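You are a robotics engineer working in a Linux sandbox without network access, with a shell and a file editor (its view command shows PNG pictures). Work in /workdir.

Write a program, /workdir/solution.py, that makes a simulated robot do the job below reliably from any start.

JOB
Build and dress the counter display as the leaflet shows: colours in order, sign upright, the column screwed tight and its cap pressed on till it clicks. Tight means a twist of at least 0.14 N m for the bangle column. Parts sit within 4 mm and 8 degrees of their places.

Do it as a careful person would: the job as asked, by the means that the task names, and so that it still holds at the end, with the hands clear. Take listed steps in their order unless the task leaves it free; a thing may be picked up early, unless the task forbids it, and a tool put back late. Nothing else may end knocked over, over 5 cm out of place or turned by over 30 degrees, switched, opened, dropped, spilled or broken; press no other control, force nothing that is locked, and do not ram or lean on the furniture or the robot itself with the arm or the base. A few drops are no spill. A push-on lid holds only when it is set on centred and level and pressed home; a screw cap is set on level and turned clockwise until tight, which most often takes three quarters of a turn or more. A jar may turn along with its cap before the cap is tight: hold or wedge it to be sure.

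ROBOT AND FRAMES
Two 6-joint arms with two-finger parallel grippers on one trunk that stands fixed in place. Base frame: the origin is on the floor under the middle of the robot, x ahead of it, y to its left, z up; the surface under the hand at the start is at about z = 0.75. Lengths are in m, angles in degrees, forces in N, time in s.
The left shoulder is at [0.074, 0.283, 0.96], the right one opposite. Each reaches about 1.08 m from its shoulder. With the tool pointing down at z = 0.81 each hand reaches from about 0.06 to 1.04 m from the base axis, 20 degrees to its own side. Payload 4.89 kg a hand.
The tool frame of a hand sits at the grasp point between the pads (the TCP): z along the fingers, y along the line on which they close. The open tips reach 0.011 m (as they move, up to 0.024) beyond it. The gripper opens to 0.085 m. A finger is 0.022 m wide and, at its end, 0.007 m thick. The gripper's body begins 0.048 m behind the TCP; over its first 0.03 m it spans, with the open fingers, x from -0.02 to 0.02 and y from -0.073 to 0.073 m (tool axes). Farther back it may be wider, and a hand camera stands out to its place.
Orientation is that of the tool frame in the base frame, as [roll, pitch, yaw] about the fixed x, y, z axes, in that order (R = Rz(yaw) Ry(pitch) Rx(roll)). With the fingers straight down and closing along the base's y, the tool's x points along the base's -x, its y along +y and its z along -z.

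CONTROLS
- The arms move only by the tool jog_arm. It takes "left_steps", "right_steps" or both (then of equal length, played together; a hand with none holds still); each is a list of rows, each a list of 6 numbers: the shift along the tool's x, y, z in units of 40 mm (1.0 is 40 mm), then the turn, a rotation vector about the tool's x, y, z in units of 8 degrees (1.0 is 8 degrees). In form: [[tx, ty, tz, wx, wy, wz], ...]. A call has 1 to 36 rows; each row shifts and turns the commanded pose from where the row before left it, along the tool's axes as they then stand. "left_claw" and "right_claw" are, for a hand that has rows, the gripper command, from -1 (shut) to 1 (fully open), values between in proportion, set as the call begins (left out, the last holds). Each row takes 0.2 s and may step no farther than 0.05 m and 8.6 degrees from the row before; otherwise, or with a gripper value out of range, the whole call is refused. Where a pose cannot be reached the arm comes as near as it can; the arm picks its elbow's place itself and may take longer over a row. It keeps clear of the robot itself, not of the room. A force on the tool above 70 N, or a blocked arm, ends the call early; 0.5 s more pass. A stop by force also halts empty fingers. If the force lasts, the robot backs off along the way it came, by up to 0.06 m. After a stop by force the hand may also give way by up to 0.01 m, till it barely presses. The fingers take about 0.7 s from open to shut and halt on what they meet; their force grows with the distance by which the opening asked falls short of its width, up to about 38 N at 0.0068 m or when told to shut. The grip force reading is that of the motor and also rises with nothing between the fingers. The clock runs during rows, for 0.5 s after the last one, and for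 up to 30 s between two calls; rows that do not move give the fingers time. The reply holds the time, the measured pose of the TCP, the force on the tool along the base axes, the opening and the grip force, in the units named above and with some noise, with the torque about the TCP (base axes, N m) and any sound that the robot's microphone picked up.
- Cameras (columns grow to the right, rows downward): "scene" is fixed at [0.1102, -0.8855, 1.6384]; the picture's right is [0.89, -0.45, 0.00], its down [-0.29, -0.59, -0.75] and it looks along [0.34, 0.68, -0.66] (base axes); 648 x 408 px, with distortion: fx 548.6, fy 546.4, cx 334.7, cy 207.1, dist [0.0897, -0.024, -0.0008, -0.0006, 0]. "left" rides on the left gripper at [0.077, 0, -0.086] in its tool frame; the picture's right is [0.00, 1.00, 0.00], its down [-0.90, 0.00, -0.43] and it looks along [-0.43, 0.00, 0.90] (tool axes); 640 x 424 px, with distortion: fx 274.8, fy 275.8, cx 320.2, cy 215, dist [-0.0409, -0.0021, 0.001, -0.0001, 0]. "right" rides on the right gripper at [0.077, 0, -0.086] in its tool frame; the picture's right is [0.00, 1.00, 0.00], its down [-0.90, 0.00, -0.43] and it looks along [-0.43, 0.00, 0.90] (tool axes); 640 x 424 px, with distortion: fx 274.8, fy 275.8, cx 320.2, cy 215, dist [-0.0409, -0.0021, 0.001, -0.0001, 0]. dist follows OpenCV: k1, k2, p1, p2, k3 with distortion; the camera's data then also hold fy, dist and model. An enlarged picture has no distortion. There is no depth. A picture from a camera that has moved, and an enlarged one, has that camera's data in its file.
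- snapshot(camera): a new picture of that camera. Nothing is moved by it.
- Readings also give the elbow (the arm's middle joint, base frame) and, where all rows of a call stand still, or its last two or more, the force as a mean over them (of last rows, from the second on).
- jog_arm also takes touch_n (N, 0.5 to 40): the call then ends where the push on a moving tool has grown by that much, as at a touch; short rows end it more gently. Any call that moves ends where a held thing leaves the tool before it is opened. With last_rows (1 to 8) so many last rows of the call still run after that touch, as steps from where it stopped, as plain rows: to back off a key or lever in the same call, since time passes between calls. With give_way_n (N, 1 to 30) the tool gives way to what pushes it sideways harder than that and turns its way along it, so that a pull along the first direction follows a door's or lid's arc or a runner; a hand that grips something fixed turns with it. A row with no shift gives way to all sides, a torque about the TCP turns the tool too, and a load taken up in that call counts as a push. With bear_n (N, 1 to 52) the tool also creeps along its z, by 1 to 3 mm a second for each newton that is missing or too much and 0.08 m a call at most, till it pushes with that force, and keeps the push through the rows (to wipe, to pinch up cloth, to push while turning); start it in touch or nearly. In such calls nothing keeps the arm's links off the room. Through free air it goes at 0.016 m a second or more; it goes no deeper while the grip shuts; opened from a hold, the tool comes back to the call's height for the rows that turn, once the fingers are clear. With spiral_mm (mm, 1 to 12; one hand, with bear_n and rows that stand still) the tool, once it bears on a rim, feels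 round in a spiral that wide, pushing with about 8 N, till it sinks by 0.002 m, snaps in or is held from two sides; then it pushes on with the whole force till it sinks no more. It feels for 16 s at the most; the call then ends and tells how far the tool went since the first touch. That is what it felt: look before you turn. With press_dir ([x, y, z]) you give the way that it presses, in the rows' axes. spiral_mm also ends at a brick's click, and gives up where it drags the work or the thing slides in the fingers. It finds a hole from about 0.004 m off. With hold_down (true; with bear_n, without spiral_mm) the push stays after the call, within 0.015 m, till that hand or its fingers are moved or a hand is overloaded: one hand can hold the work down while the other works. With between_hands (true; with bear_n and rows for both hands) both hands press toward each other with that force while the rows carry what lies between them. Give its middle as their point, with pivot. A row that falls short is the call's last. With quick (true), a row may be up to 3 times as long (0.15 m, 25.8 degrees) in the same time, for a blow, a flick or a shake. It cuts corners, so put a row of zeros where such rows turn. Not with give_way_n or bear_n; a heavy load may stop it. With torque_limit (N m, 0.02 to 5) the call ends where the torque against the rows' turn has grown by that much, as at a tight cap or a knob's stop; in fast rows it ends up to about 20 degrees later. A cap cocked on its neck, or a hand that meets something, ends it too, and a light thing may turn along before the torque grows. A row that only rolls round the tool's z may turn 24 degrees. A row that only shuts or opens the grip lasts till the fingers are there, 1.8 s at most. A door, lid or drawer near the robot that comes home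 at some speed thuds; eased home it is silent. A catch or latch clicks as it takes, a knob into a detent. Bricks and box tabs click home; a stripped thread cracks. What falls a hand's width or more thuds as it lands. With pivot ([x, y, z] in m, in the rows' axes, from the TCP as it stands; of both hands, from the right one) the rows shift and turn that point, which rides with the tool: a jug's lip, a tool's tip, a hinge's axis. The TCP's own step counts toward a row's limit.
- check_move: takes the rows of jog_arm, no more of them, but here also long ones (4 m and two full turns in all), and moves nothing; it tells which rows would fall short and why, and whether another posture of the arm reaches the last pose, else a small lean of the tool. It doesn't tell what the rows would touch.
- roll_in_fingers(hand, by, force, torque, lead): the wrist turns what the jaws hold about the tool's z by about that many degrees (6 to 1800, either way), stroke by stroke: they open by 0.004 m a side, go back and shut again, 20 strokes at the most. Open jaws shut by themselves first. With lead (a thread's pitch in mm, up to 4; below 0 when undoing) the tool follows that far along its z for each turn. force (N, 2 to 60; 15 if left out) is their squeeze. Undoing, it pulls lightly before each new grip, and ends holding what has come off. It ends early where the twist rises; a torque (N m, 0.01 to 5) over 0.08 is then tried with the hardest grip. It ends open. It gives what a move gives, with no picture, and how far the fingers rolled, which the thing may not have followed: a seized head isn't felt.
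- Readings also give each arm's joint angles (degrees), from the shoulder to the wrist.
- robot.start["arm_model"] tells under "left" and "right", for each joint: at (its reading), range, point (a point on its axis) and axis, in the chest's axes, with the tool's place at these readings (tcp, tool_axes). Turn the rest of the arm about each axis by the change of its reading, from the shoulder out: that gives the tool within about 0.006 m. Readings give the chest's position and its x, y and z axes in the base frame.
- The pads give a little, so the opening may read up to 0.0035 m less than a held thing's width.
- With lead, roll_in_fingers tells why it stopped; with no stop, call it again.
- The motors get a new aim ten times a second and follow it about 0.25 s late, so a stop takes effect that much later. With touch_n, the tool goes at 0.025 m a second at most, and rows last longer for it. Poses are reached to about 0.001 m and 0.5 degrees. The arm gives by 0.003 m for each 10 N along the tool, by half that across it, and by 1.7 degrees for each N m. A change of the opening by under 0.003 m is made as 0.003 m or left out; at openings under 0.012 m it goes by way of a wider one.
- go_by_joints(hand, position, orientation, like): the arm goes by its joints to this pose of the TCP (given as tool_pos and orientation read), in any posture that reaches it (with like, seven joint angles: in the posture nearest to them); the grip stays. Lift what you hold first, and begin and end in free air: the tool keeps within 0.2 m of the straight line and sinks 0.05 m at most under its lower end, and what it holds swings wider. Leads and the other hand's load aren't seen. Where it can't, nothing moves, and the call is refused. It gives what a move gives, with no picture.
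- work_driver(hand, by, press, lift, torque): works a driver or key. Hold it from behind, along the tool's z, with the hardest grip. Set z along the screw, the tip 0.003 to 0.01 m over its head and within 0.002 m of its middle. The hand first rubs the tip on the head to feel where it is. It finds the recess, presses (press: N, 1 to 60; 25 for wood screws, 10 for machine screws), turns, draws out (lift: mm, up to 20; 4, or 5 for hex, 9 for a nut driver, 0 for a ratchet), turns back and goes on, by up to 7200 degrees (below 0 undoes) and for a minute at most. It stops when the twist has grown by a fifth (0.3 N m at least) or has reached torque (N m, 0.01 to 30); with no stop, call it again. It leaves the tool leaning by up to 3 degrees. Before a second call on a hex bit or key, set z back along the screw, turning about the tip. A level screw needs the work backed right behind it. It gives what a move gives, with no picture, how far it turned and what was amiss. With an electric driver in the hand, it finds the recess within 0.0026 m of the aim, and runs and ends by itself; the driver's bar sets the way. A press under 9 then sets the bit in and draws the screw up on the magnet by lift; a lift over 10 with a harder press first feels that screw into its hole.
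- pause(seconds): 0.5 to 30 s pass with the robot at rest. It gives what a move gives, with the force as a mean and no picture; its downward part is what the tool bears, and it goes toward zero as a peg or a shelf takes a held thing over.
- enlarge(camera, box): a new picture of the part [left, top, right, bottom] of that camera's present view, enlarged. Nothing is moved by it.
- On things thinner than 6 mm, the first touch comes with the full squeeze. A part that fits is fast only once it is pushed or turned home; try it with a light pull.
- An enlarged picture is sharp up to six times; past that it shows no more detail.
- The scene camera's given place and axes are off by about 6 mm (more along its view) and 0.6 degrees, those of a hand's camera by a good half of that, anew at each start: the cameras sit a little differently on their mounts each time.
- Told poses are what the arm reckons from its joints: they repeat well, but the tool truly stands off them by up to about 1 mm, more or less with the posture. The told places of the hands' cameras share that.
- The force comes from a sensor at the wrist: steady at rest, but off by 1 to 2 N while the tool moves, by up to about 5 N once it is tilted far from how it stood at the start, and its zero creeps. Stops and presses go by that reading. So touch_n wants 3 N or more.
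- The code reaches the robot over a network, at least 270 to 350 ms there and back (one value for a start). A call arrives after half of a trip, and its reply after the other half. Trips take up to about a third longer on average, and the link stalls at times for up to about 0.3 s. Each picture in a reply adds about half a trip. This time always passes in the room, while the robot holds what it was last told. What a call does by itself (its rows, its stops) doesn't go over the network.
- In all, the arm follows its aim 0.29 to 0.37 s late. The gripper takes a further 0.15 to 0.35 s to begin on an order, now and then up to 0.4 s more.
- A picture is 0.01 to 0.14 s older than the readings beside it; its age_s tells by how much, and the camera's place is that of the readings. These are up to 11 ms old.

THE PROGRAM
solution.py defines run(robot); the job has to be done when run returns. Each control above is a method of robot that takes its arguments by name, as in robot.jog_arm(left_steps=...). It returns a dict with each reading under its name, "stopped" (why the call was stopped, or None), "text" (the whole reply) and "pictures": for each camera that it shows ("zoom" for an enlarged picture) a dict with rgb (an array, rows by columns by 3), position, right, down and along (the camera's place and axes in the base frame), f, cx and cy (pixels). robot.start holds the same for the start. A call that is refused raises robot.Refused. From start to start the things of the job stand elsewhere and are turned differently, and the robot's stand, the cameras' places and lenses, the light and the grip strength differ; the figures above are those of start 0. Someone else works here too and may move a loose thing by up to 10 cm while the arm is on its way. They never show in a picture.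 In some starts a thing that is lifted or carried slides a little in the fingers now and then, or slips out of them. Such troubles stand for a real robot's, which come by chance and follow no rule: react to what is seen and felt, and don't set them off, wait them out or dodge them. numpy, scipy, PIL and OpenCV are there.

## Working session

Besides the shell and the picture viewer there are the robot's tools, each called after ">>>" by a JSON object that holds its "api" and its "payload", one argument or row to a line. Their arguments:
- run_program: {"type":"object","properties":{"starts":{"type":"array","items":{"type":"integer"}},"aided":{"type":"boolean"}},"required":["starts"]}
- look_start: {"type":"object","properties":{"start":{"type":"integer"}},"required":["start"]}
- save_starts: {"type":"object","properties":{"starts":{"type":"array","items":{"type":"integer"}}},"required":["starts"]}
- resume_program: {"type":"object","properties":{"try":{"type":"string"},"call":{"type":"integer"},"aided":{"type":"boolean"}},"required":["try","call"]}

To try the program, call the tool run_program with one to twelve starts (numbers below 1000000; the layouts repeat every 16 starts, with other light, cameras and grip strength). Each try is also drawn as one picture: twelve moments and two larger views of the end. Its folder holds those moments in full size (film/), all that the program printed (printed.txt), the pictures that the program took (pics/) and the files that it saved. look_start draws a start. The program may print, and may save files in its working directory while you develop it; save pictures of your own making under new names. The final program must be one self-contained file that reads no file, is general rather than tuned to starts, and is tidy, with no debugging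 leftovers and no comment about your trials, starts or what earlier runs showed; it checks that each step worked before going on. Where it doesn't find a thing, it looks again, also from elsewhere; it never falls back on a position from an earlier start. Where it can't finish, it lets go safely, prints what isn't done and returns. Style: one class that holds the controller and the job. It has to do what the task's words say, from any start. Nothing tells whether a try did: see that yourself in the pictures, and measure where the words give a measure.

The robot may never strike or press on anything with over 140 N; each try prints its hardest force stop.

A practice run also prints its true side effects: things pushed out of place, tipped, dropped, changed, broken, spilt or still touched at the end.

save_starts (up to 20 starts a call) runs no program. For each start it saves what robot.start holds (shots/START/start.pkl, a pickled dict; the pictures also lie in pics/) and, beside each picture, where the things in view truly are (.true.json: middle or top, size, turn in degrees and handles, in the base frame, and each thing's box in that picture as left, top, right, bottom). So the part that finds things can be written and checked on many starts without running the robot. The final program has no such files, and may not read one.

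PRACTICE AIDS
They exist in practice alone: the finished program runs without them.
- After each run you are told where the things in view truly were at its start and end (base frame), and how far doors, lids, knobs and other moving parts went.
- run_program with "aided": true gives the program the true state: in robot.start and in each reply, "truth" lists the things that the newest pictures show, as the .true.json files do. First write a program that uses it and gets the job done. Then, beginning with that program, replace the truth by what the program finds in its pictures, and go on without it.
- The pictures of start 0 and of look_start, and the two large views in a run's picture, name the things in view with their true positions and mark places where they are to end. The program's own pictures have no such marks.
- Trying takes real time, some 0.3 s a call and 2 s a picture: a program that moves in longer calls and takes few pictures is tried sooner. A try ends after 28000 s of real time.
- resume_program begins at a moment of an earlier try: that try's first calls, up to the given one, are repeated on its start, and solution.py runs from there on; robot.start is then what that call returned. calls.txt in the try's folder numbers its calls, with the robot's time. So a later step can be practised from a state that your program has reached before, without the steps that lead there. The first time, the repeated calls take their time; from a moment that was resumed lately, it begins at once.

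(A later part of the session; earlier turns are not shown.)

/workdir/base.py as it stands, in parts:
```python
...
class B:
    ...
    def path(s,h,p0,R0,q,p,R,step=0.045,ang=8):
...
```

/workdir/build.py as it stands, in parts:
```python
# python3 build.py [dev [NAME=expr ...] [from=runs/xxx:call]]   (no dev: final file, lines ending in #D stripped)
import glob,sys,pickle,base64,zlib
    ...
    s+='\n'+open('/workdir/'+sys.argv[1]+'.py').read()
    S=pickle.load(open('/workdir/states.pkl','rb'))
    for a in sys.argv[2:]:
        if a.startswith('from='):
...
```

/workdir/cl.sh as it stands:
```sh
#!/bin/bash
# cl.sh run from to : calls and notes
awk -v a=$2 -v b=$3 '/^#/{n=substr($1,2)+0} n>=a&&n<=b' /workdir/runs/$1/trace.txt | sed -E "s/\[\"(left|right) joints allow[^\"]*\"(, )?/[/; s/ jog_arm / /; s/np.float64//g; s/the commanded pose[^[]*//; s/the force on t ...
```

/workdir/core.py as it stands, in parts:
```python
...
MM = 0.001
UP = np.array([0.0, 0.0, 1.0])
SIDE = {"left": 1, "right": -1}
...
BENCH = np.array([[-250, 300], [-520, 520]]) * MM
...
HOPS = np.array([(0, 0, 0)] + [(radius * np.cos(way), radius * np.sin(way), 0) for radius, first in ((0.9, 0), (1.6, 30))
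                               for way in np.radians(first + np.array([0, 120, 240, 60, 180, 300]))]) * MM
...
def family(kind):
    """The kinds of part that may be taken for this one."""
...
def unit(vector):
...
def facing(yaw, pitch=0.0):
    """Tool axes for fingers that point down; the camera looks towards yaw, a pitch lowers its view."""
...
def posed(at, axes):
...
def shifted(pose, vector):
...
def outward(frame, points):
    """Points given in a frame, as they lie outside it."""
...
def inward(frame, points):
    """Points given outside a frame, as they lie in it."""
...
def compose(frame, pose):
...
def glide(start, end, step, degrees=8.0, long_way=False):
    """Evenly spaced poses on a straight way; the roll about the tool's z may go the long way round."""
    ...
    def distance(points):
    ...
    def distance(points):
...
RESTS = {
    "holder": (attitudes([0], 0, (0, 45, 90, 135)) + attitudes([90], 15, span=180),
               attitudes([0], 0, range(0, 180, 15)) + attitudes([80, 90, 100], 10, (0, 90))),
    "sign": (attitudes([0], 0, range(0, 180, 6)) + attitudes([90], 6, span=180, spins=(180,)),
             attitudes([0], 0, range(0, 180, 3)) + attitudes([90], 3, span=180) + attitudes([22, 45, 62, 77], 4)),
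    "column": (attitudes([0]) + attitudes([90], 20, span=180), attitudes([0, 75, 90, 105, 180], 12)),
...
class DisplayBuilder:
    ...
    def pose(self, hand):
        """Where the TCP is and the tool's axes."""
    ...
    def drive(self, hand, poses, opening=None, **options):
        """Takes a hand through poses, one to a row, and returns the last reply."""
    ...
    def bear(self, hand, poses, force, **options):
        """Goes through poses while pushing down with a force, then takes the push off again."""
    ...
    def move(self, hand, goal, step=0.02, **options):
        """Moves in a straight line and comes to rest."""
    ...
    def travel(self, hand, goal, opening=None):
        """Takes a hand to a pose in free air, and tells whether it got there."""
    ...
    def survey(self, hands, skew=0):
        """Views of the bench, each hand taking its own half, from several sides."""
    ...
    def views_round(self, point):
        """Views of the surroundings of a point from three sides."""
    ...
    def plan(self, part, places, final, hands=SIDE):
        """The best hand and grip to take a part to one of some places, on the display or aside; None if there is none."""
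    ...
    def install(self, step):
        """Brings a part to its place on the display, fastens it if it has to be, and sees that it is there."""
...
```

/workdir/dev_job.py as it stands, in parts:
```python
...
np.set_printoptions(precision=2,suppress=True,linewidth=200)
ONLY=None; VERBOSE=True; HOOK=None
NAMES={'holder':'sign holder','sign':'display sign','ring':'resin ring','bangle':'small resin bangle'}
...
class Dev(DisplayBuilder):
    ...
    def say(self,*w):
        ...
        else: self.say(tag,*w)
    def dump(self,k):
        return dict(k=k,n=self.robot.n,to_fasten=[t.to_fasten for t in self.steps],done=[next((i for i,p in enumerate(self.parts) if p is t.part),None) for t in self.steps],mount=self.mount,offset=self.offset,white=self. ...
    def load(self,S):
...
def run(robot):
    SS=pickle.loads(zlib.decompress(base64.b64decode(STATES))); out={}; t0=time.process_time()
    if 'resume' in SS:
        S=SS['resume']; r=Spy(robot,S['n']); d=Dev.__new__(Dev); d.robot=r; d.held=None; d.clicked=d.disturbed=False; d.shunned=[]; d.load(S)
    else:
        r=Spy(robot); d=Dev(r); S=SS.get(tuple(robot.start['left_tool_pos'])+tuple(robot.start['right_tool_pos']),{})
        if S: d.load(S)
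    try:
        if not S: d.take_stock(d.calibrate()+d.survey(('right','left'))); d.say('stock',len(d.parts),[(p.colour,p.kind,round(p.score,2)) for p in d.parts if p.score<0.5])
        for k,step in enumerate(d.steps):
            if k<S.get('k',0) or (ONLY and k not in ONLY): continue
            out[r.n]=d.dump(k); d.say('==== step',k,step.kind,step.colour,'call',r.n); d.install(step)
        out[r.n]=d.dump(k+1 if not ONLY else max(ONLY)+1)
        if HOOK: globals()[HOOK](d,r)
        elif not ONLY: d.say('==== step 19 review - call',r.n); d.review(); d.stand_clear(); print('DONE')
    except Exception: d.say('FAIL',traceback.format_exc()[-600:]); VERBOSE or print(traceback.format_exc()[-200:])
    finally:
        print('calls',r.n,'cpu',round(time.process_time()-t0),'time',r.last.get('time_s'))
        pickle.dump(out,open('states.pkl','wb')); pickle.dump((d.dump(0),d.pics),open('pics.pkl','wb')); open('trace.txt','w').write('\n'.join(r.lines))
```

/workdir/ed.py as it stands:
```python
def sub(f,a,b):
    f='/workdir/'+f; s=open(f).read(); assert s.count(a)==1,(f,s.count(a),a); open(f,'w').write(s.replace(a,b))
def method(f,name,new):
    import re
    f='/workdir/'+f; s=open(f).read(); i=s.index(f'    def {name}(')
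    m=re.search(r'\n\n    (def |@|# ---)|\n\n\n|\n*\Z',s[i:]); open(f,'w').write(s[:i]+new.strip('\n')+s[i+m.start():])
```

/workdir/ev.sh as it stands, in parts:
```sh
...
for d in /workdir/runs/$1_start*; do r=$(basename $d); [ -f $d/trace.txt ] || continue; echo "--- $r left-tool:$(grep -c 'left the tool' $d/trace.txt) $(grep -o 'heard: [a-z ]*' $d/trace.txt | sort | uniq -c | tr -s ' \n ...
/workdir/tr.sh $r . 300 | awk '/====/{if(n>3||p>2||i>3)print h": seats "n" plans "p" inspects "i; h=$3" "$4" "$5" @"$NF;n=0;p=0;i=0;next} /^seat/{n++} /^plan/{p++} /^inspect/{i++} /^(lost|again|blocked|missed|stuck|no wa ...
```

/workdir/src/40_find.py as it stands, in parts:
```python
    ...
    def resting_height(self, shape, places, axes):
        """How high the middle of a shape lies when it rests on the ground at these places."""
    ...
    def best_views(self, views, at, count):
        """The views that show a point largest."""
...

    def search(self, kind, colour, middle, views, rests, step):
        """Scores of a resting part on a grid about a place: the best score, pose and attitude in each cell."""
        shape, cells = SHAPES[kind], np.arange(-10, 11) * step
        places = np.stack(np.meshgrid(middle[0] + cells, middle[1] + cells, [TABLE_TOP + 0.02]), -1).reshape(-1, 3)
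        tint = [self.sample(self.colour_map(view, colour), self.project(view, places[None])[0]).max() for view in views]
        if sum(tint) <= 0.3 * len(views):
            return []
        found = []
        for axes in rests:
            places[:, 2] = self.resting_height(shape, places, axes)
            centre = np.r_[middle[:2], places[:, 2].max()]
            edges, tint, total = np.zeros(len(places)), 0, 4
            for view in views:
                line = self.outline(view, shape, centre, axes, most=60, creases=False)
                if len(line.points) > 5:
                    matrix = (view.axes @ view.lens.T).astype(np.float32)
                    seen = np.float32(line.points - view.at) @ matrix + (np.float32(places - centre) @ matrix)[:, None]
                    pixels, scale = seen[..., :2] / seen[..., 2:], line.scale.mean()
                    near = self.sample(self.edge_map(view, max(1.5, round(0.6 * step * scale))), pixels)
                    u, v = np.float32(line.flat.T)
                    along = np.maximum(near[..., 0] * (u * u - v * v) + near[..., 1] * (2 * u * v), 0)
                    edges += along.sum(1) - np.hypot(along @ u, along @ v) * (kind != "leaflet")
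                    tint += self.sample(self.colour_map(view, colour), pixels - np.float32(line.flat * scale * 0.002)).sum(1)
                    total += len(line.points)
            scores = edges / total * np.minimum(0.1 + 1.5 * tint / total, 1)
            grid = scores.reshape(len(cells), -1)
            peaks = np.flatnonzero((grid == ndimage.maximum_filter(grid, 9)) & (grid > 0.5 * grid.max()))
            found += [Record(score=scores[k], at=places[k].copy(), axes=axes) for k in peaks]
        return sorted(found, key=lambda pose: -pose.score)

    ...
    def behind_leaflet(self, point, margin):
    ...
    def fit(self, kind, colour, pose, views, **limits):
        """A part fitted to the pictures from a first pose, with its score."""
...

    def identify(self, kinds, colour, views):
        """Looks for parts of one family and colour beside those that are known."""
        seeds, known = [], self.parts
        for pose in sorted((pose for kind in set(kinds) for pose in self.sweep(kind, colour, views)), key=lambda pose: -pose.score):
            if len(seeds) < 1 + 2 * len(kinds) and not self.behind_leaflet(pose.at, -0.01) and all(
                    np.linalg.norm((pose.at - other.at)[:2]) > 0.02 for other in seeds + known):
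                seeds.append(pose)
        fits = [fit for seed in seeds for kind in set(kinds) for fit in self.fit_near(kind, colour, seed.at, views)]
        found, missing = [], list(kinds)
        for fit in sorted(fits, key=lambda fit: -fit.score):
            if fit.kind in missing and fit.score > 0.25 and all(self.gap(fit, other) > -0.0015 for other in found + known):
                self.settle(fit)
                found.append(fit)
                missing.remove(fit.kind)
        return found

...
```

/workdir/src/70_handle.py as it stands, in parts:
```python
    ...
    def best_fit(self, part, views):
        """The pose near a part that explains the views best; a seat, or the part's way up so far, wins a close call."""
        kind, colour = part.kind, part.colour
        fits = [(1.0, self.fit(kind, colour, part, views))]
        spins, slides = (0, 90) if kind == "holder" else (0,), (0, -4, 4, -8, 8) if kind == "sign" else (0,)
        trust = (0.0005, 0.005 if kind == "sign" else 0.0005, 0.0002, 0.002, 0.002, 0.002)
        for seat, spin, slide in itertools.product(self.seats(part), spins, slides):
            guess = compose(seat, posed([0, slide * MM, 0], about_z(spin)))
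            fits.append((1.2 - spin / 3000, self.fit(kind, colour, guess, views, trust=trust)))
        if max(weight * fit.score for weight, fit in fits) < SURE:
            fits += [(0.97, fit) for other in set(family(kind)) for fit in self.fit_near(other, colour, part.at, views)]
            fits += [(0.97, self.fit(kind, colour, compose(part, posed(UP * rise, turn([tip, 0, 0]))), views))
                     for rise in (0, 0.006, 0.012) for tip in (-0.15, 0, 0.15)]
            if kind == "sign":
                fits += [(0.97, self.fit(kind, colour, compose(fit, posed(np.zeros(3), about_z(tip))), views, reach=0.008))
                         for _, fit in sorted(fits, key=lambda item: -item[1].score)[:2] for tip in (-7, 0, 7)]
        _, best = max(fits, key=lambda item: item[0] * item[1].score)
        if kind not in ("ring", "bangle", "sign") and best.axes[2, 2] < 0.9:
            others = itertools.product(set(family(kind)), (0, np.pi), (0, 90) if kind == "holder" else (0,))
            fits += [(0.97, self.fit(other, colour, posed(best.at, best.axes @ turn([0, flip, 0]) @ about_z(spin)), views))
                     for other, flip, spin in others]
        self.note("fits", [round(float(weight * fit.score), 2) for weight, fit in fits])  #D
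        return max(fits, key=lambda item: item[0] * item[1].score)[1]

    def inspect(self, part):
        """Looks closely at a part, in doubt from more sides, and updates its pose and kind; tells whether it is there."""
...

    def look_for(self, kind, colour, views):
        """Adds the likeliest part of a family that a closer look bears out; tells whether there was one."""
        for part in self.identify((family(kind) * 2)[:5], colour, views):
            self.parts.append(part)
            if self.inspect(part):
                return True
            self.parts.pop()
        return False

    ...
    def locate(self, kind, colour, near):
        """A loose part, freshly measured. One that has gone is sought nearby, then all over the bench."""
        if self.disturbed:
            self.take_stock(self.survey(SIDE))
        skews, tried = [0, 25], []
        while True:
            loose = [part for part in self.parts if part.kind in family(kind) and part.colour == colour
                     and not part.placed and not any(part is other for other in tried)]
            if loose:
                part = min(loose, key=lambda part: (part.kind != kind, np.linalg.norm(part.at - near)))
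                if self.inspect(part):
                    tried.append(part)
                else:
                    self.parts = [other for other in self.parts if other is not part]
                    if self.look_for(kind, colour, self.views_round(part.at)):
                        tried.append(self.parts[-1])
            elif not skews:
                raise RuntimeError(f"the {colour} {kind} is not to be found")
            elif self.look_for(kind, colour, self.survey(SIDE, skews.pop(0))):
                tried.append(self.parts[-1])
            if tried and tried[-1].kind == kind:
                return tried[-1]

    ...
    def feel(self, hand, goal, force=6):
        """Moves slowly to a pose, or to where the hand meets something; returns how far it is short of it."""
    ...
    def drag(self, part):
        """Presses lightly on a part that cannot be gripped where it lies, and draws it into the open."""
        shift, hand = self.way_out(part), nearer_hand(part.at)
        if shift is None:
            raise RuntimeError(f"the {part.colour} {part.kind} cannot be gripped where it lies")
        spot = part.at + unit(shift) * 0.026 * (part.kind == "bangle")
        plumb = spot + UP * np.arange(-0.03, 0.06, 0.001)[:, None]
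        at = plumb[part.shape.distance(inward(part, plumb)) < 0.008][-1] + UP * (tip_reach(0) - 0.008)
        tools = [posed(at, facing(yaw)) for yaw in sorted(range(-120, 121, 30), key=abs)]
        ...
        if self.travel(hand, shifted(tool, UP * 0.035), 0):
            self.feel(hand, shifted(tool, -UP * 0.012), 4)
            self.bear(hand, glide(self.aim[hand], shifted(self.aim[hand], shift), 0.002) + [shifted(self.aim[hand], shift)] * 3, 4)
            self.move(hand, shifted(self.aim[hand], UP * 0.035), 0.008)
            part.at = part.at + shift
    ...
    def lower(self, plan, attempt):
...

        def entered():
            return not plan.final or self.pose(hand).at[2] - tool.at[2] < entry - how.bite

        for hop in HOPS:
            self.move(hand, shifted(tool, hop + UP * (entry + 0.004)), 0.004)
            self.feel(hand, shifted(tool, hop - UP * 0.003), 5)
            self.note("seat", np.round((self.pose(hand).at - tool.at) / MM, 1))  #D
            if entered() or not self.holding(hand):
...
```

```bash
cd /workdir && ./cl.sh 024_start25 206 212 200; echo; ./cl.sh 024_start25 230 250 200
```

```text
#207 right 20 {c-1.0} p=[0.5084,-0.0427,0.8385] F=[0.2,0.1,0.6] M=[-0.01,0.04,-0.03] w=0.0 g=17.5
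#208 right 26 {touch_n: 4} p=[0.5076,-0.0426,0.8084] F=[-0.8,-0.4,2.9] M=[0.03,0.04,-0.03] w=0.0 g=12.9 row 18 : TOUCH;
#209 right 21 {bear_n: 4,} p=[0.5424,-0.0332,0.8073] F=[0.3,0.6,0.0] M=[-0.08,0.05,-0.03] w=0.0 g=16.6
#210 right 3 p=[0.5423,-0.0333,0.8091] F=[0.4,0.9,-0.2] M=[-0.12,0.06,-0.03] w=0.0 g=16.7
#211 right 7 p=[0.542,-0.0344,0.8441] F=[0.3,0.3,0.3] M=[-0.03,0.05,-0.03] w=0.0 g=17.8
#212 right 8 {c1.0} p=[0.5239,-0.0475,0.8595] F=[0.1,-0.1,-0.7] M=[0.05,0.0,-0.03] w=0.0851 g=0.0
   >> truth sign ([0.489,-0.039,0.78],85,-63.0) at 213

#230 right 16 {c0.94} p=[0.5059,-0.0835,0.8434] F=[0.5,-0.3,0.1] M=[0.07,0.06,-0.02] w=0.0851 g=0.2
   >> last sign wine s0.80 tilt85.8 moved[-0.06  0.35  0.  ] err[ 0.02 -0.37  0.15] t85
#232 right 7 {touch_n: 6} p=[0.5092,-0.0837,0.811] F=[0.8,-0.1,0.5] M=[0.04,0.11,-0.03] w=0.0851 g=0.1
#233 right 8 {touch_n: 6} p=[0.5103,-0.0837,0.799] F=[0.7,-0.4,0.0] M=[0.08,0.11,-0.02] w=0.0851 g=0.3
#234 right 3 {c0.28} p=[0.5103,-0.0837,0.7991] F=[0.8,-0.2,0.3] M=[0.04,0.09,-0.02] w=0.0648 g=22.5
#235 right 18 {touch_n: 10} p=[0.5098,-0.0839,0.8299] F=[0.4,0.1,-0.3] M=[-0.01,0.05,-0.05] w=0.0648 g=22.3
#236 right 16 p=[0.5949,-0.064,0.9351] F=[-0.8,1.1,-0.8] M=[-0.07,-0.12,-0.1] w=0.0648 g=22.4
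   >> handover right 1.9
#237 left 12 {c-0.51} p=[0.5448,-0.0181,0.959] F=[-2.1,0.6,-1.2] M=[-0.21,-0.21,0.21] w=0.0207 g=0.1
#238 left 3 p=[0.5456,-0.0171,0.958] F=[-1.9,0.1,-0.9] M=[-0.12,-0.2,0.18] w=0.0207 g=0.0
   >> last sign wine s0.67 tilt45.1 moved[-0.16 -0.72  0.  ] err[ 0.17 -0.58  0.02] t44
#240 left 7 {touch_n: 6} p=[0.5461,-0.0408,0.9345] F=[-2.4,0.5,-0.4] M=[-0.1,-0.24,0.23] w=0.0207 g=0.1
#241 left 9 {touch_n: 6} p=[0.5462,-0.0494,0.9256] F=[-2.0,-0.1,-0.3] M=[-0.03,-0.2,0.2] w=0.0207 g=0.0
#242 left 3 {c-1.0} p=[0.5462,-0.0494,0.9255] F=[-1.9,0.5,-0.3] M=[0.09,-0.19,0.19] w=0.003 g=17.6
#243 right 3 {c0.94} p=[0.5947,-0.0641,0.9351] F=[-1.2,1.3,-0.5] M=[-0.1,-0.15,-0.13] w=0.0833 g=0.1
#244 right 8 p=[0.5938,-0.0959,0.967] F=[-1.0,1.4,-0.4] M=[-0.12,-0.12,-0.11] w=0.0833 g=0.0
#245 right 11 {c1.0} p=[0.3491,-0.3613,1.0991] F=[0.8,0.7,0.1] M=[-0.08,0.11,-0.03] w=0.0833 g=0.0
#246 left 19 p=[0.6411,-0.0125,0.9137] F=[0.9,0.6,0.4] M=[-0.07,0.14,0.02] w=0.003 g=17.9
   >> holes [0 1 2 3 4] [[0.66,0.41],[0.61,0.46],[0.6,0.37],[0.52,0.35],[0.47,0.32]]
   >> held sign wine s0.63 tilt0.3  err[ 0.96 -2.69  5.94] t1 [ 0. -0.  0.] 0.0 [1.12]
#249 left 5 p=[0.642,-0.0124,0.9056] F=[0.4,0.4,-0.4] M=[-0.05,0.07,0.03] w=0.003 g=18.1
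#250 left 17 {touch_n: 5} p=[0.6417,-0.0127,0.8859] F=[0.5,0.4,1.6] M=[0.06,0.06,0.01] w=0.003 g=17.9 row 14 : TOUCH;
   >> seat [ 0.4 -0.5  6.1]
```

View /workdir/runs/024_start25/film.png

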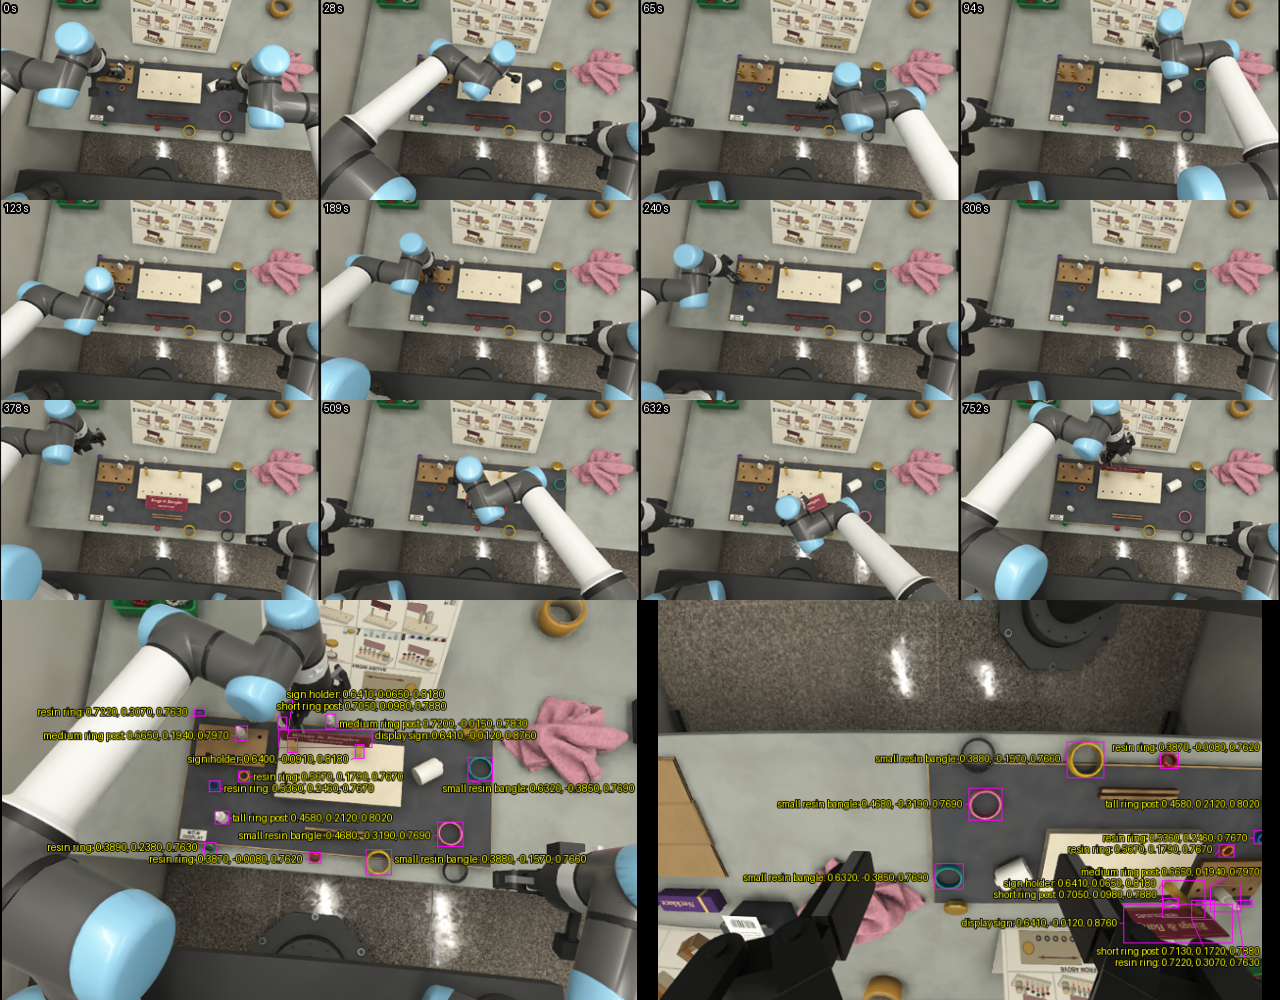

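```bash
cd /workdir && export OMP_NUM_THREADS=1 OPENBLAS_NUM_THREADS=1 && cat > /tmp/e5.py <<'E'
import sys; sys.path.insert(0,'/workdir')
from ed import *
A='src/70_handle.py'
sub(A,'''        def entered():
            return not plan.final or self.pose(hand).at[2] - tool.at[2] < entry - how.bite

        for hop in HOPS:
            self.move(hand, shifted(tool, hop + UP * (entry + 0.004)), 0.004)
            self.feel(hand, shifted(tool, hop - UP * 0.003), 5)
''','''        def height():
            return self.pose(hand).at[2] - tool.at[2]

        def entered():
            return not plan.final or height() < entry - max(how.bite - 0.005 * attempt, 0.002)

        clear = entry + 0.004
        for hop in HOPS:
            self.move(hand, shifted(tool, hop + UP * clear), 0.004, touch_n=10)
            self.feel(hand, shifted(tool, hop - UP * 0.003), 5)
            clear = max(clear, height() + 0.002)
''')
sub('dev_job.py',"if k<S.get('k',0) or (ONLY and k not in ONLY): continue","if k<S.get('k',0) or (ONLY is not None and k not in ONLY): continue")
sub('dev_job.py',"out[r.n]=d.dump(k+1 if not ONLY else max(ONLY)+1)","out[r.n]=d.dump(k+1 if not ONLY else max(ONLY)+1)")
sub('dev_job.py',"elif not ONLY: d.say","elif ONLY is None: d.say")
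sub('build.py',"""    S=pickle.load(open('/workdir/states.pkl','rb'))
""","""    s+='\\n'+open('/workdir/hooks.py').read()
    S=pickle.load(open('/workdir/states.pkl','rb'))
""")
E
python3 /tmp/e5.py; cat > hooks.py <<'E'
def tsign(d,r,hand,tag=''):
    rep=r.snapshot(camera=hand); t=[t for t in rep['truth'] if t['name']=='display sign']
    print(tag,t and (t[0]['centre'],t[0]['tilt'],t[0]['yaw']),d.readings[hand+'_tool_pos'],d.readings[hand+'_force'])
def probe_drag(d,r):
    hand='right'; part=[p for p in d.parts if p.kind=='sign'][0]; d.inspect(part)
    tool=posed(part.at+UP*0.031,facing(0))
    d.travel(hand,shifted(tool,UP*0.03),0); tsign(d,r,hand,'before')
    d.feel(hand,shifted(tool,-UP*0.012),4); tsign(d,r,hand,'touch')
    for k in range(7):
        a=d.aim[hand]; g=shifted(a,[0.005,0,0])
        rep=d.drive(hand,glide(a,g,0.002)+[g]*2,bear_n=4); tsign(d,r,hand,f'drag{k} {rep["stopped"]}')
    d.move(hand,shifted(d.aim[hand],UP*0.035),0.008); tsign(d,r,hand,'after')
E
python3 build.py dev_job from=023_start25:end2 'ONLY=[]' 'HOOK="probe_drag"' VERBOSE=False
```

```text
resume at call 200
```

>>> {"api": "resume_program", "payload": {
  "try": "023_start25",
  "call": 200,
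  "aided": true
}}

```text
start 25: the program ran to its end; ended at 584 s after 26 calls; force stops 0; side effects: none; picture: runs/025_start25/film.png
truly, at the start (base frame, m): short ring post middle [0.704, 0.098, 0.788], turned -95.0 degrees; resin ring middle [0.387, -0.008, 0.762], turned 86.0 degrees; medium ring post middle [0.72, -0.015, 0.783], turned -18.0 degrees; resin ring middle [0.567, 0.179, 0.767], turned 57.0 degrees; tall ring post middle [0.457, 0.212, 0.802], turned 150.0 degrees; resin ring middle [0.389, 0.238, 0.763], turned 56.0 degrees; medium ring post middle [0.665, 0.194, 0.797], turned -90.0 degrees; resin ring middle [0.536, 0.246, 0.767], turned 178.0 degrees; short ring post middle [0.712, 0.172, 0.788], turned -114.0 degrees; resin ring middle [0.721, 0.307, 0.763], turned -103.0 degrees; sign holder middle [0.61, 0.27, 0.812], turned -90.0 degrees; sign holder middle [0.61, 0.21, 0.812], turned -90.0 degrees; display sign middle [0.445, -0.05, 0.794], turned -90.0 degrees; small resin bangle middle [0.632, -0.385, 0.769], turned 141.0 degrees; small resin bangle middle [0.388, -0.157, 0.767], turned -170.0 degrees; small resin bangle middle [0.468, -0.319, 0.769], turned 81.0 degrees
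truly, at the end (base frame, m): short ring post middle [0.704, 0.098, 0.788], turned -95.0 degrees; resin ring middle [0.387, -0.008, 0.762], turned 86.0 degrees; medium ring post middle [0.72, -0.015, 0.783], turned -18.0 degrees; resin ring middle [0.567, 0.179, 0.767], turned 57.0 degrees; tall ring post middle [0.457, 0.212, 0.802], turned 150.0 degrees; resin ring middle [0.389, 0.238, 0.763], turned 56.0 degrees; medium ring post middle [0.665, 0.194, 0.797], turned -90.0 degrees; resin ring middle [0.536, 0.246, 0.767], turned 178.0 degrees; short ring post middle [0.712, 0.172, 0.788], turned -114.0 degrees; resin ring middle [0.721, 0.307, 0.763], turned -103.0 degrees; sign holder middle [0.64, -0.091, 0.818], turned -90.0 degrees; sign holder middle [0.64, 0.065, 0.818], turned -90.0 degrees; display sign middle [0.537, -0.041, 0.783], turned -89.0 degrees; small resin bangle middle [0.632, -0.385, 0.769], turned 141.0 degrees; small resin bangle middle [0.388, -0.157, 0.767], turned -170.0 degrees; small resin bangle middle [0.468, -0.319, 0.769], turned 81.0 degrees
before ([0.507, -0.041, 0.778], 64, -90.0) [0.5082, -0.0426, 0.8379] [0.1, 0.4, 0.6]
touch ([0.507, -0.041, 0.778], 64, -90.0) [0.508, -0.0424, 0.8085] [0.0, -0.1, 1.7]
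drag0 None ([0.51, -0.042, 0.783], 90, -90.0) [0.5129, -0.0426, 0.8087] [-1.0, 0.4, 3.1]
drag1 None ([0.515, -0.041, 0.783], 90, -90.0) [0.5178, -0.0421, 0.809] [-1.3, 0.6, 3.8]
drag2 None ([0.519, -0.041, 0.783], 90, -90.0) [0.523, -0.0425, 0.8088] [-0.9, 0.0, 5.1]
drag3 None ([0.523, -0.041, 0.783], 90, -89.0) [0.5283, -0.0428, 0.8088] [-1.5, 1.2, 3.8]
drag4 None ([0.528, -0.041, 0.783], 90, -89.0) [0.5333, -0.0424, 0.8088] [-1.1, 0.2, 3.7]
drag5 None ([0.533, -0.041, 0.783], 90, -89.0) [0.5387, -0.0426, 0.8087] [-0.3, 0.0, 4.0]
drag6 None ([0.537, -0.041, 0.783], 90, -89.0) [0.5436, -0.0421, 0.8088] [-1.4, 0.3, 3.7]
after ([0.537, -0.041, 0.783], 90, -89.0) [0.5438, -0.0423, 0.8432] [0.0, -0.2, 0.3]
calls 226 cpu 6 time 582.9
```

```bash
cd /workdir && export OMP_NUM_THREADS=1 OPENBLAS_NUM_THREADS=1 && cat >> hooks.py <<'E'
def tpose(d,r,hand):
    rep=r.snapshot(camera=hand); t=[t for t in rep['truth'] if t['name']=='display sign'][0]; return np.array(t['centre']),t['tilt'],t['yaw']
def probe_drag2(d,r):
    hand='right'
    def go(shift,force,pace,chunks,yaw=0):
        c,ti,ya=tpose(d,r,hand); tool=posed(c+UP*0.031,facing(yaw))
        d.travel(hand,shifted(tool,UP*0.03),0); d.feel(hand,shifted(tool,-UP*0.015),4); F=[]
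        for k in range(chunks):
            a=d.aim[hand]; g=shifted(a,np.array(shift)/chunks*MM)
            rep=d.drive(hand,glide(a,g,pace*MM)+[g]*2,bear_n=force); F.append(rep[hand+'_force'][2])
        d.move(hand,shifted(d.aim[hand],UP*0.035),0.008); c2,t2,y2=tpose(d,r,hand)
        print(shift,force,pace,chunks,yaw,'tilt',ti,'->',t2,'yaw',ya,'->',y2,'moved',np.round((c2-c)*1e3),F); return c2
    for v in ((4,2,1,0),(4,1,1,0),(7,2,1,0),(4,2,4,0),(4,2,1,90),(7,1,1,90)):
        c=go([34,9,0],*v)
        if abs(c[0]-0.541)>0.012: print('stop'); 
        go(list(np.round((np.array([0.507,-0.041,0])-c)*[1e3,1e3,0])),5,2,6)
E
python3 build.py dev_job from=023_start25:end2 'ONLY=[]' 'HOOK="probe_drag2"' VERBOSE=False
```

```text
resume at call 200
```

>>> {"api": "resume_program", "payload": {
  "try": "023_start25",
  "call": 200,
  "aided": true
}}

```text
start 25: the program ran to its end; ended at 780 s after 108 calls; force stops 0; side effects: none; picture: runs/026_start25/film.png
truly, at the start (base frame, m): short ring post middle [0.704, 0.098, 0.788], turned -95.0 degrees; resin ring middle [0.387, -0.008, 0.762], turned 86.0 degrees; medium ring post middle [0.72, -0.015, 0.783], turned -18.0 degrees; resin ring middle [0.567, 0.179, 0.767], turned 57.0 degrees; tall ring post middle [0.457, 0.212, 0.802], turned 150.0 degrees; resin ring middle [0.389, 0.238, 0.763], turned 56.0 degrees; medium ring post middle [0.665, 0.194, 0.797], turned -90.0 degrees; resin ring middle [0.536, 0.246, 0.767], turned 178.0 degrees; short ring post middle [0.712, 0.172, 0.788], turned -114.0 degrees; resin ring middle [0.721, 0.307, 0.763], turned -103.0 degrees; sign holder middle [0.61, 0.27, 0.812], turned -90.0 degrees; sign holder middle [0.61, 0.21,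 0.812], turned -90.0 degrees; display sign middle [0.445, -0.05, 0.794], turned -90.0 degrees; small resin bangle middle [0.632, -0.385, 0.769], turned 141.0 degrees; small resin bangle middle [0.388, -0.157, 0.767], turned -170.0 degrees; small resin bangle middle [0.468, -0.319, 0.769], turned 81.0 degrees
truly, at the end (base frame, m): short ring post middle [0.704, 0.098, 0.788], turned -95.0 degrees; resin ring middle [0.386, -0.008, 0.762], turned 86.0 degrees; medium ring post middle [0.72, -0.015, 0.783], turned -18.0 degrees; resin ring middle [0.567, 0.179, 0.767], turned 57.0 degrees; tall ring post middle [0.457, 0.212, 0.802], turned 150.0 degrees; resin ring middle [0.388, 0.238, 0.762], turned 56.0 degrees; medium ring post middle [0.665, 0.194, 0.797], turned -90.0 degrees; resin ring middle [0.536, 0.246, 0.767], turned 178.0 degrees; short ring post middle [0.712, 0.172, 0.788], turned -114.0 degrees; resin ring middle [0.722, 0.307, 0.763], turned -104.0 degrees; sign holder middle [0.641, -0.091, 0.818], turned -90.0 degrees; sign holder middle [0.641, 0.065, 0.818], turned -90.0 degrees; display sign middle [0.51, -0.039, 0.778], turned -90.0 degrees; small resin bangle middle [0.632, -0.385, 0.769], turned 141.0 degrees; small resin bangle middle [0.387, -0.157, 0.766], turned -170.0 degrees; small resin bangle middle [0.383, -0.335, 0.765], turned 33.0 degrees
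[34, 9, 0] 4 2 1 0 tilt 64 -> 90 yaw -90.0 -> -90.0 moved [29.  7.  5.] [4.6]
[np.float64(-29.0), np.float64(-7.0), np.float64(-0.0)] 5 2 6 0 tilt 90 -> 62 yaw -90.0 -> -90.0 moved [-25.  -6.  -4.] [4.3, 4.5, 4.3, 5.2, 5.3, 4.3]
[34, 9, 0] 4 1 1 0 tilt 62 -> 90 yaw -90.0 -> -90.0 moved [24.  9.  4.] [3.9]
[np.float64(-28.0), np.float64(-10.0), np.float64(-0.0)] 5 2 6 0 tilt 90 -> 63 yaw -90.0 -> -90.0 moved [-25.  -8.  -5.] [4.6, 3.9, 6.7, 4.9, 4.8, 3.8]
[34, 9, 0] 7 2 1 0 tilt 63 -> 90 yaw -90.0 -> -90.0 moved [30.  8.  5.] [7.7]
[np.float64(-33.0), np.float64(-10.0), np.float64(-0.0)] 5 2 6 0 tilt 90 -> 62 yaw -90.0 -> -90.0 moved [-30.  -8.  -4.] [5.1, 5.2, 4.7, 4.5, 5.0, 3.7]
[34, 9, 0] 4 2 4 0 tilt 62 -> 90 yaw -90.0 -> -90.0 moved [27.  9.  4.] [4.7, 3.1, 3.4, 5.8]
[np.float64(-30.0), np.float64(-11.0), np.float64(-0.0)] 5 2 6 0 tilt 90 -> 62 yaw -90.0 -> -90.0 moved [-27.  -9.  -5.] [5.6, 4.8, 4.3, 6.5, 5.6, 2.3]
[34, 9, 0] 4 2 1 90 tilt 62 -> 90 yaw -90.0 -> -90.0 moved [29.  8.  5.] [3.2]
[np.float64(-32.0), np.float64(-10.0), np.float64(-0.0)] 5 2 6 0 tilt 90 -> 63 yaw -90.0 -> -90.0 moved [-30.  -9.  -5.] [4.7, 4.3, 4.4, 5.2, 4.6, 3.3]
[34, 9, 0] 7 1 1 90 tilt 63 -> 90 yaw -90.0 -> -90.0 moved [28.  7.  5.] [6.4]
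[np.float64(-30.0), np.float64(-8.0), np.float64(-0.0)] 5 2 6 0 tilt 90 -> 63 yaw -90.0 -> -90.0 moved [-27.  -6.  -5.] [5.3, 4.5, 4.3, 4.3, 5.2, 4.4]
calls 308 cpu 1 time 779.1
```

```bash
cd /workdir && export OMP_NUM_THREADS=1 OPENBLAS_NUM_THREADS=1 && cat > /tmp/e6.py <<'E'
import sys; sys.path.insert(0,'/workdir')
from ed import *
F='src/40_find.py'
sub(F,'''    def search(self, kind, colour, middle, views, rests, step):
        """Scores of a resting part on a grid about a place: the best score, pose and attitude in each cell."""''',
'''    def search(self, kind, colour, middle, views, rests, step, lifts=(0,)):
        """The likely poses of a part on a grid about a place, resting on the ground or lifted off it, the best first."""''')
sub(F,'''        for axes in rests:
            places[:, 2] = self.resting_height(shape, places, axes)
''','''        for axes, lift in itertools.product(rests, lifts):
            places[:, 2] = self.resting_height(shape, places, axes) + lift
''')
sub(F,"at=places[k].copy(), axes=axes) for k in peaks]","at=places[k].copy(), axes=axes, lift=lift) for k in peaks]")
method(F,'sweep','''
    def sweep(self, kind, colour, views, lifts):
        """The places on the bench that look like a part."""
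        found = []
        for window in itertools.product(*(np.arange(low + 0.04, high, 0.08) for low, high in BENCH), [-0.01]):
            middle = outward(self.board, np.array(window))
            if not self.behind_leaflet(middle, 0.04):
                over_base = self.base.shape.distance(inward(self.base, middle)) < 0.05
                found += self.search(kind, colour, middle, self.best_views(views, middle, 5), RESTS[kind][0], 0.004,
                                     lifts if over_base else (0,))
        return found
''')
method(F,'fit_near','''
    def fit_near(self, kind, colour, place, views, lift=0):
        """The fitted poses of a part near a place."""
        views = self.best_views(views, place, 8)
        poses = self.search(kind, colour, place, views[:5], RESTS[kind][1], 0.002, lift + np.array([0, -4, 4] if lift else [0]) * MM)
        return [self.fit(kind, colour, pose, views) for pose in poses[:3]]
''')
sub(F,'''    def identify(self, kinds, colour, views):''','''    def identify(self, kinds, colour, views, lifts=(0,)):''')
sub(F,'''        for pose in sorted((pose for kind in set(kinds) for pose in self.sweep(kind, colour, views)), key=lambda pose: -pose.score):
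            if len(seeds) < 1 + 2 * len(kinds) and not self.behind_leaflet(pose.at, -0.01) and all(
                    np.linalg.norm((pose.at - other.at)[:2]) > 0.02 for other in seeds + known):
''','''        poses = [pose for kind in set(kinds) for pose in self.sweep(kind, colour, views, lifts)]
        for pose in sorted(poses, key=lambda pose: -pose.score):
            taken = seeds + [part for part in known if not (part.placed and part.colour != colour)]
            if len(seeds) < 1 + 2 * len(kinds) and not self.behind_leaflet(pose.at, -0.01) and all(
                    np.linalg.norm((pose.at - other.at)[:2]) > 0.02 for other in taken):
''')
sub(F,"for fit in self.fit_near(kind, colour, seed.at, views)]","for fit in self.fit_near(kind, colour, seed.at, views, seed.lift)]")
A='src/70_handle.py'
sub(A,'''    def look_for(self, kind, colour, views):''','''    def look_for(self, kind, colour, views, lifts=(0,)):''')
sub(A,"self.identify((family(kind) * 2)[:5], colour, views):","self.identify((family(kind) * 2)[:5], colour, views, lifts):")
sub(A,'''        """A loose part, freshly measured. One that has gone is sought nearby, then all over the bench."""''','''        """A loose part, freshly measured. One that has gone is sought nearby, then on the display, then all over the bench."""''')
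sub(A,'''        skews, tried = [0, 25], []
''','''        searches = [lambda: self.look_for(kind, colour, self.views_round(near), np.arange(9) * 0.01),
                    lambda: self.look_for(kind, colour, self.survey(SIDE, 25)),
                    lambda: self.look_for(kind, colour, self.survey(SIDE, -20), np.arange(9) * 0.01)]
        tried = []
''')
sub(A,'''            elif not skews:
''','''            elif not searches:
''')
sub(A,"elif self.look_for(kind, colour, self.survey(SIDE, skews.pop(0))):","elif searches.pop(0)():")
sub(A,'''            self.bear(hand, glide(self.aim[hand], shifted(self.aim[hand], shift), 0.002) + [shifted(self.aim[hand], shift)] * 3, 4)
''','''            end = shifted(self.aim[hand], shift + 0.004 * unit(shift))
            self.bear(hand, glide(self.aim[hand], end, 0.002) + [end] * 2, 5)
''')
sub('dev_job.py',"ONLY=None; VERBOSE=True; HOOK=None","ONLY=None; VERBOSE=True; HOOK=None; CHAOS=None")
sub('dev_job.py','''    def dump(self,k):''','''    doom=False
    def lower(self,plan,attempt):
        self.armed=self.doom and plan.final; return super().lower(plan,attempt)
    armed=False
    def drive(self,hand,poses,opening=None,**o):
        if self.armed and self.held:
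            self.armed=self.doom=False; k=int(self.rng.integers(2,len(poses))); w=self.held.width
            super().drive(hand,poses[:k]); self.say('CHAOS drop',k,len(poses),np.round(inward(self.base,compose(self.pose(hand),self.held).at)*1e3))
            super().drive(hand,(poses[k:]+[poses[-1]]*3)[:3],w+0.008)
            return super().drive(hand,[self.aim[hand]]*3,max(0,w-0.01))
        return super().drive(hand,poses,opening,**o)
    def dump(self,k):''')
sub('dev_job.py',"d.say('==== step',k,step.kind,step.colour,'call',r.n); d.install(step)","d.say('==== step',k,step.kind,step.colour,'call',r.n); d.doom=bool(CHAOS) and d.rng.random()<CHAOS.get(step.kind.split()[-1],0); d.install(step)")
sub('dev_job.py',"    try:\n        if not S:","    d.rng=np.random.default_rng(int(robot.start['pictures']['scene']['f']*1000) if 'scene' in robot.start.get('pictures',{}) else 1)\n    try:\n        if not S:")
sub('ev.sh','(lost|again|','(CHAOS|drag|handover|put back|lost|again|')
E
python3 /tmp/e6.py && python3 build.py && (time python3 t_id.py 16 2>&1 | tail -5) && python3 build.py dev_job fresh VERBOSE=False 'CHAOS=dict(holder=0.3,sign=1,column=0.5,bangle=0.3,cap=1,post=0.25,ring=0.25)'
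```

```text
16 86s 410 MB 19 tea.70 yel.63 pin.59 bla.53 red.40 ora.68 gre.37 blu.55 pur.39 cap.61 sig.68 hol.48 hol.48 col.65 tP.69 sP.68 mP.60 sP.60 mP.55
real	1m28.276s
user	1m27.191s
sys	0m0.841s
```

```bash
cd /workdir && export OMP_NUM_THREADS=1 OPENBLAS_NUM_THREADS=1 && cat > /tmp/e7.py <<'E'
import sys; sys.path.insert(0,'/workdir')
from ed import *
sub('dev_job.py',"""CHAOS.get(step.kind.split()[-1],0); d.install(step)""","""CHAOS.get(step.kind.split()[-1],0)
            try: d.install(step)
            except RuntimeError as e:
                d.say('FAIL',e); out[-k]=d.dump(k); print('FAIL',k,e)
                if not CHAOS or step.kind not in('sign','cap','ring') or d.held: raise""")
sub('dev_job.py',"elif ONLY is None: d.say","elif ONLY is None and all(t.part for t in d.steps): d.say")
E
python3 /tmp/e7.py && python3 build.py dev_job fresh VERBOSE=False 'CHAOS=dict(holder=0.3,sign=1,column=0.5,bangle=0.3,cap=1,post=0.25,ring=0.25)' && echo ok
```

```text
ok
```

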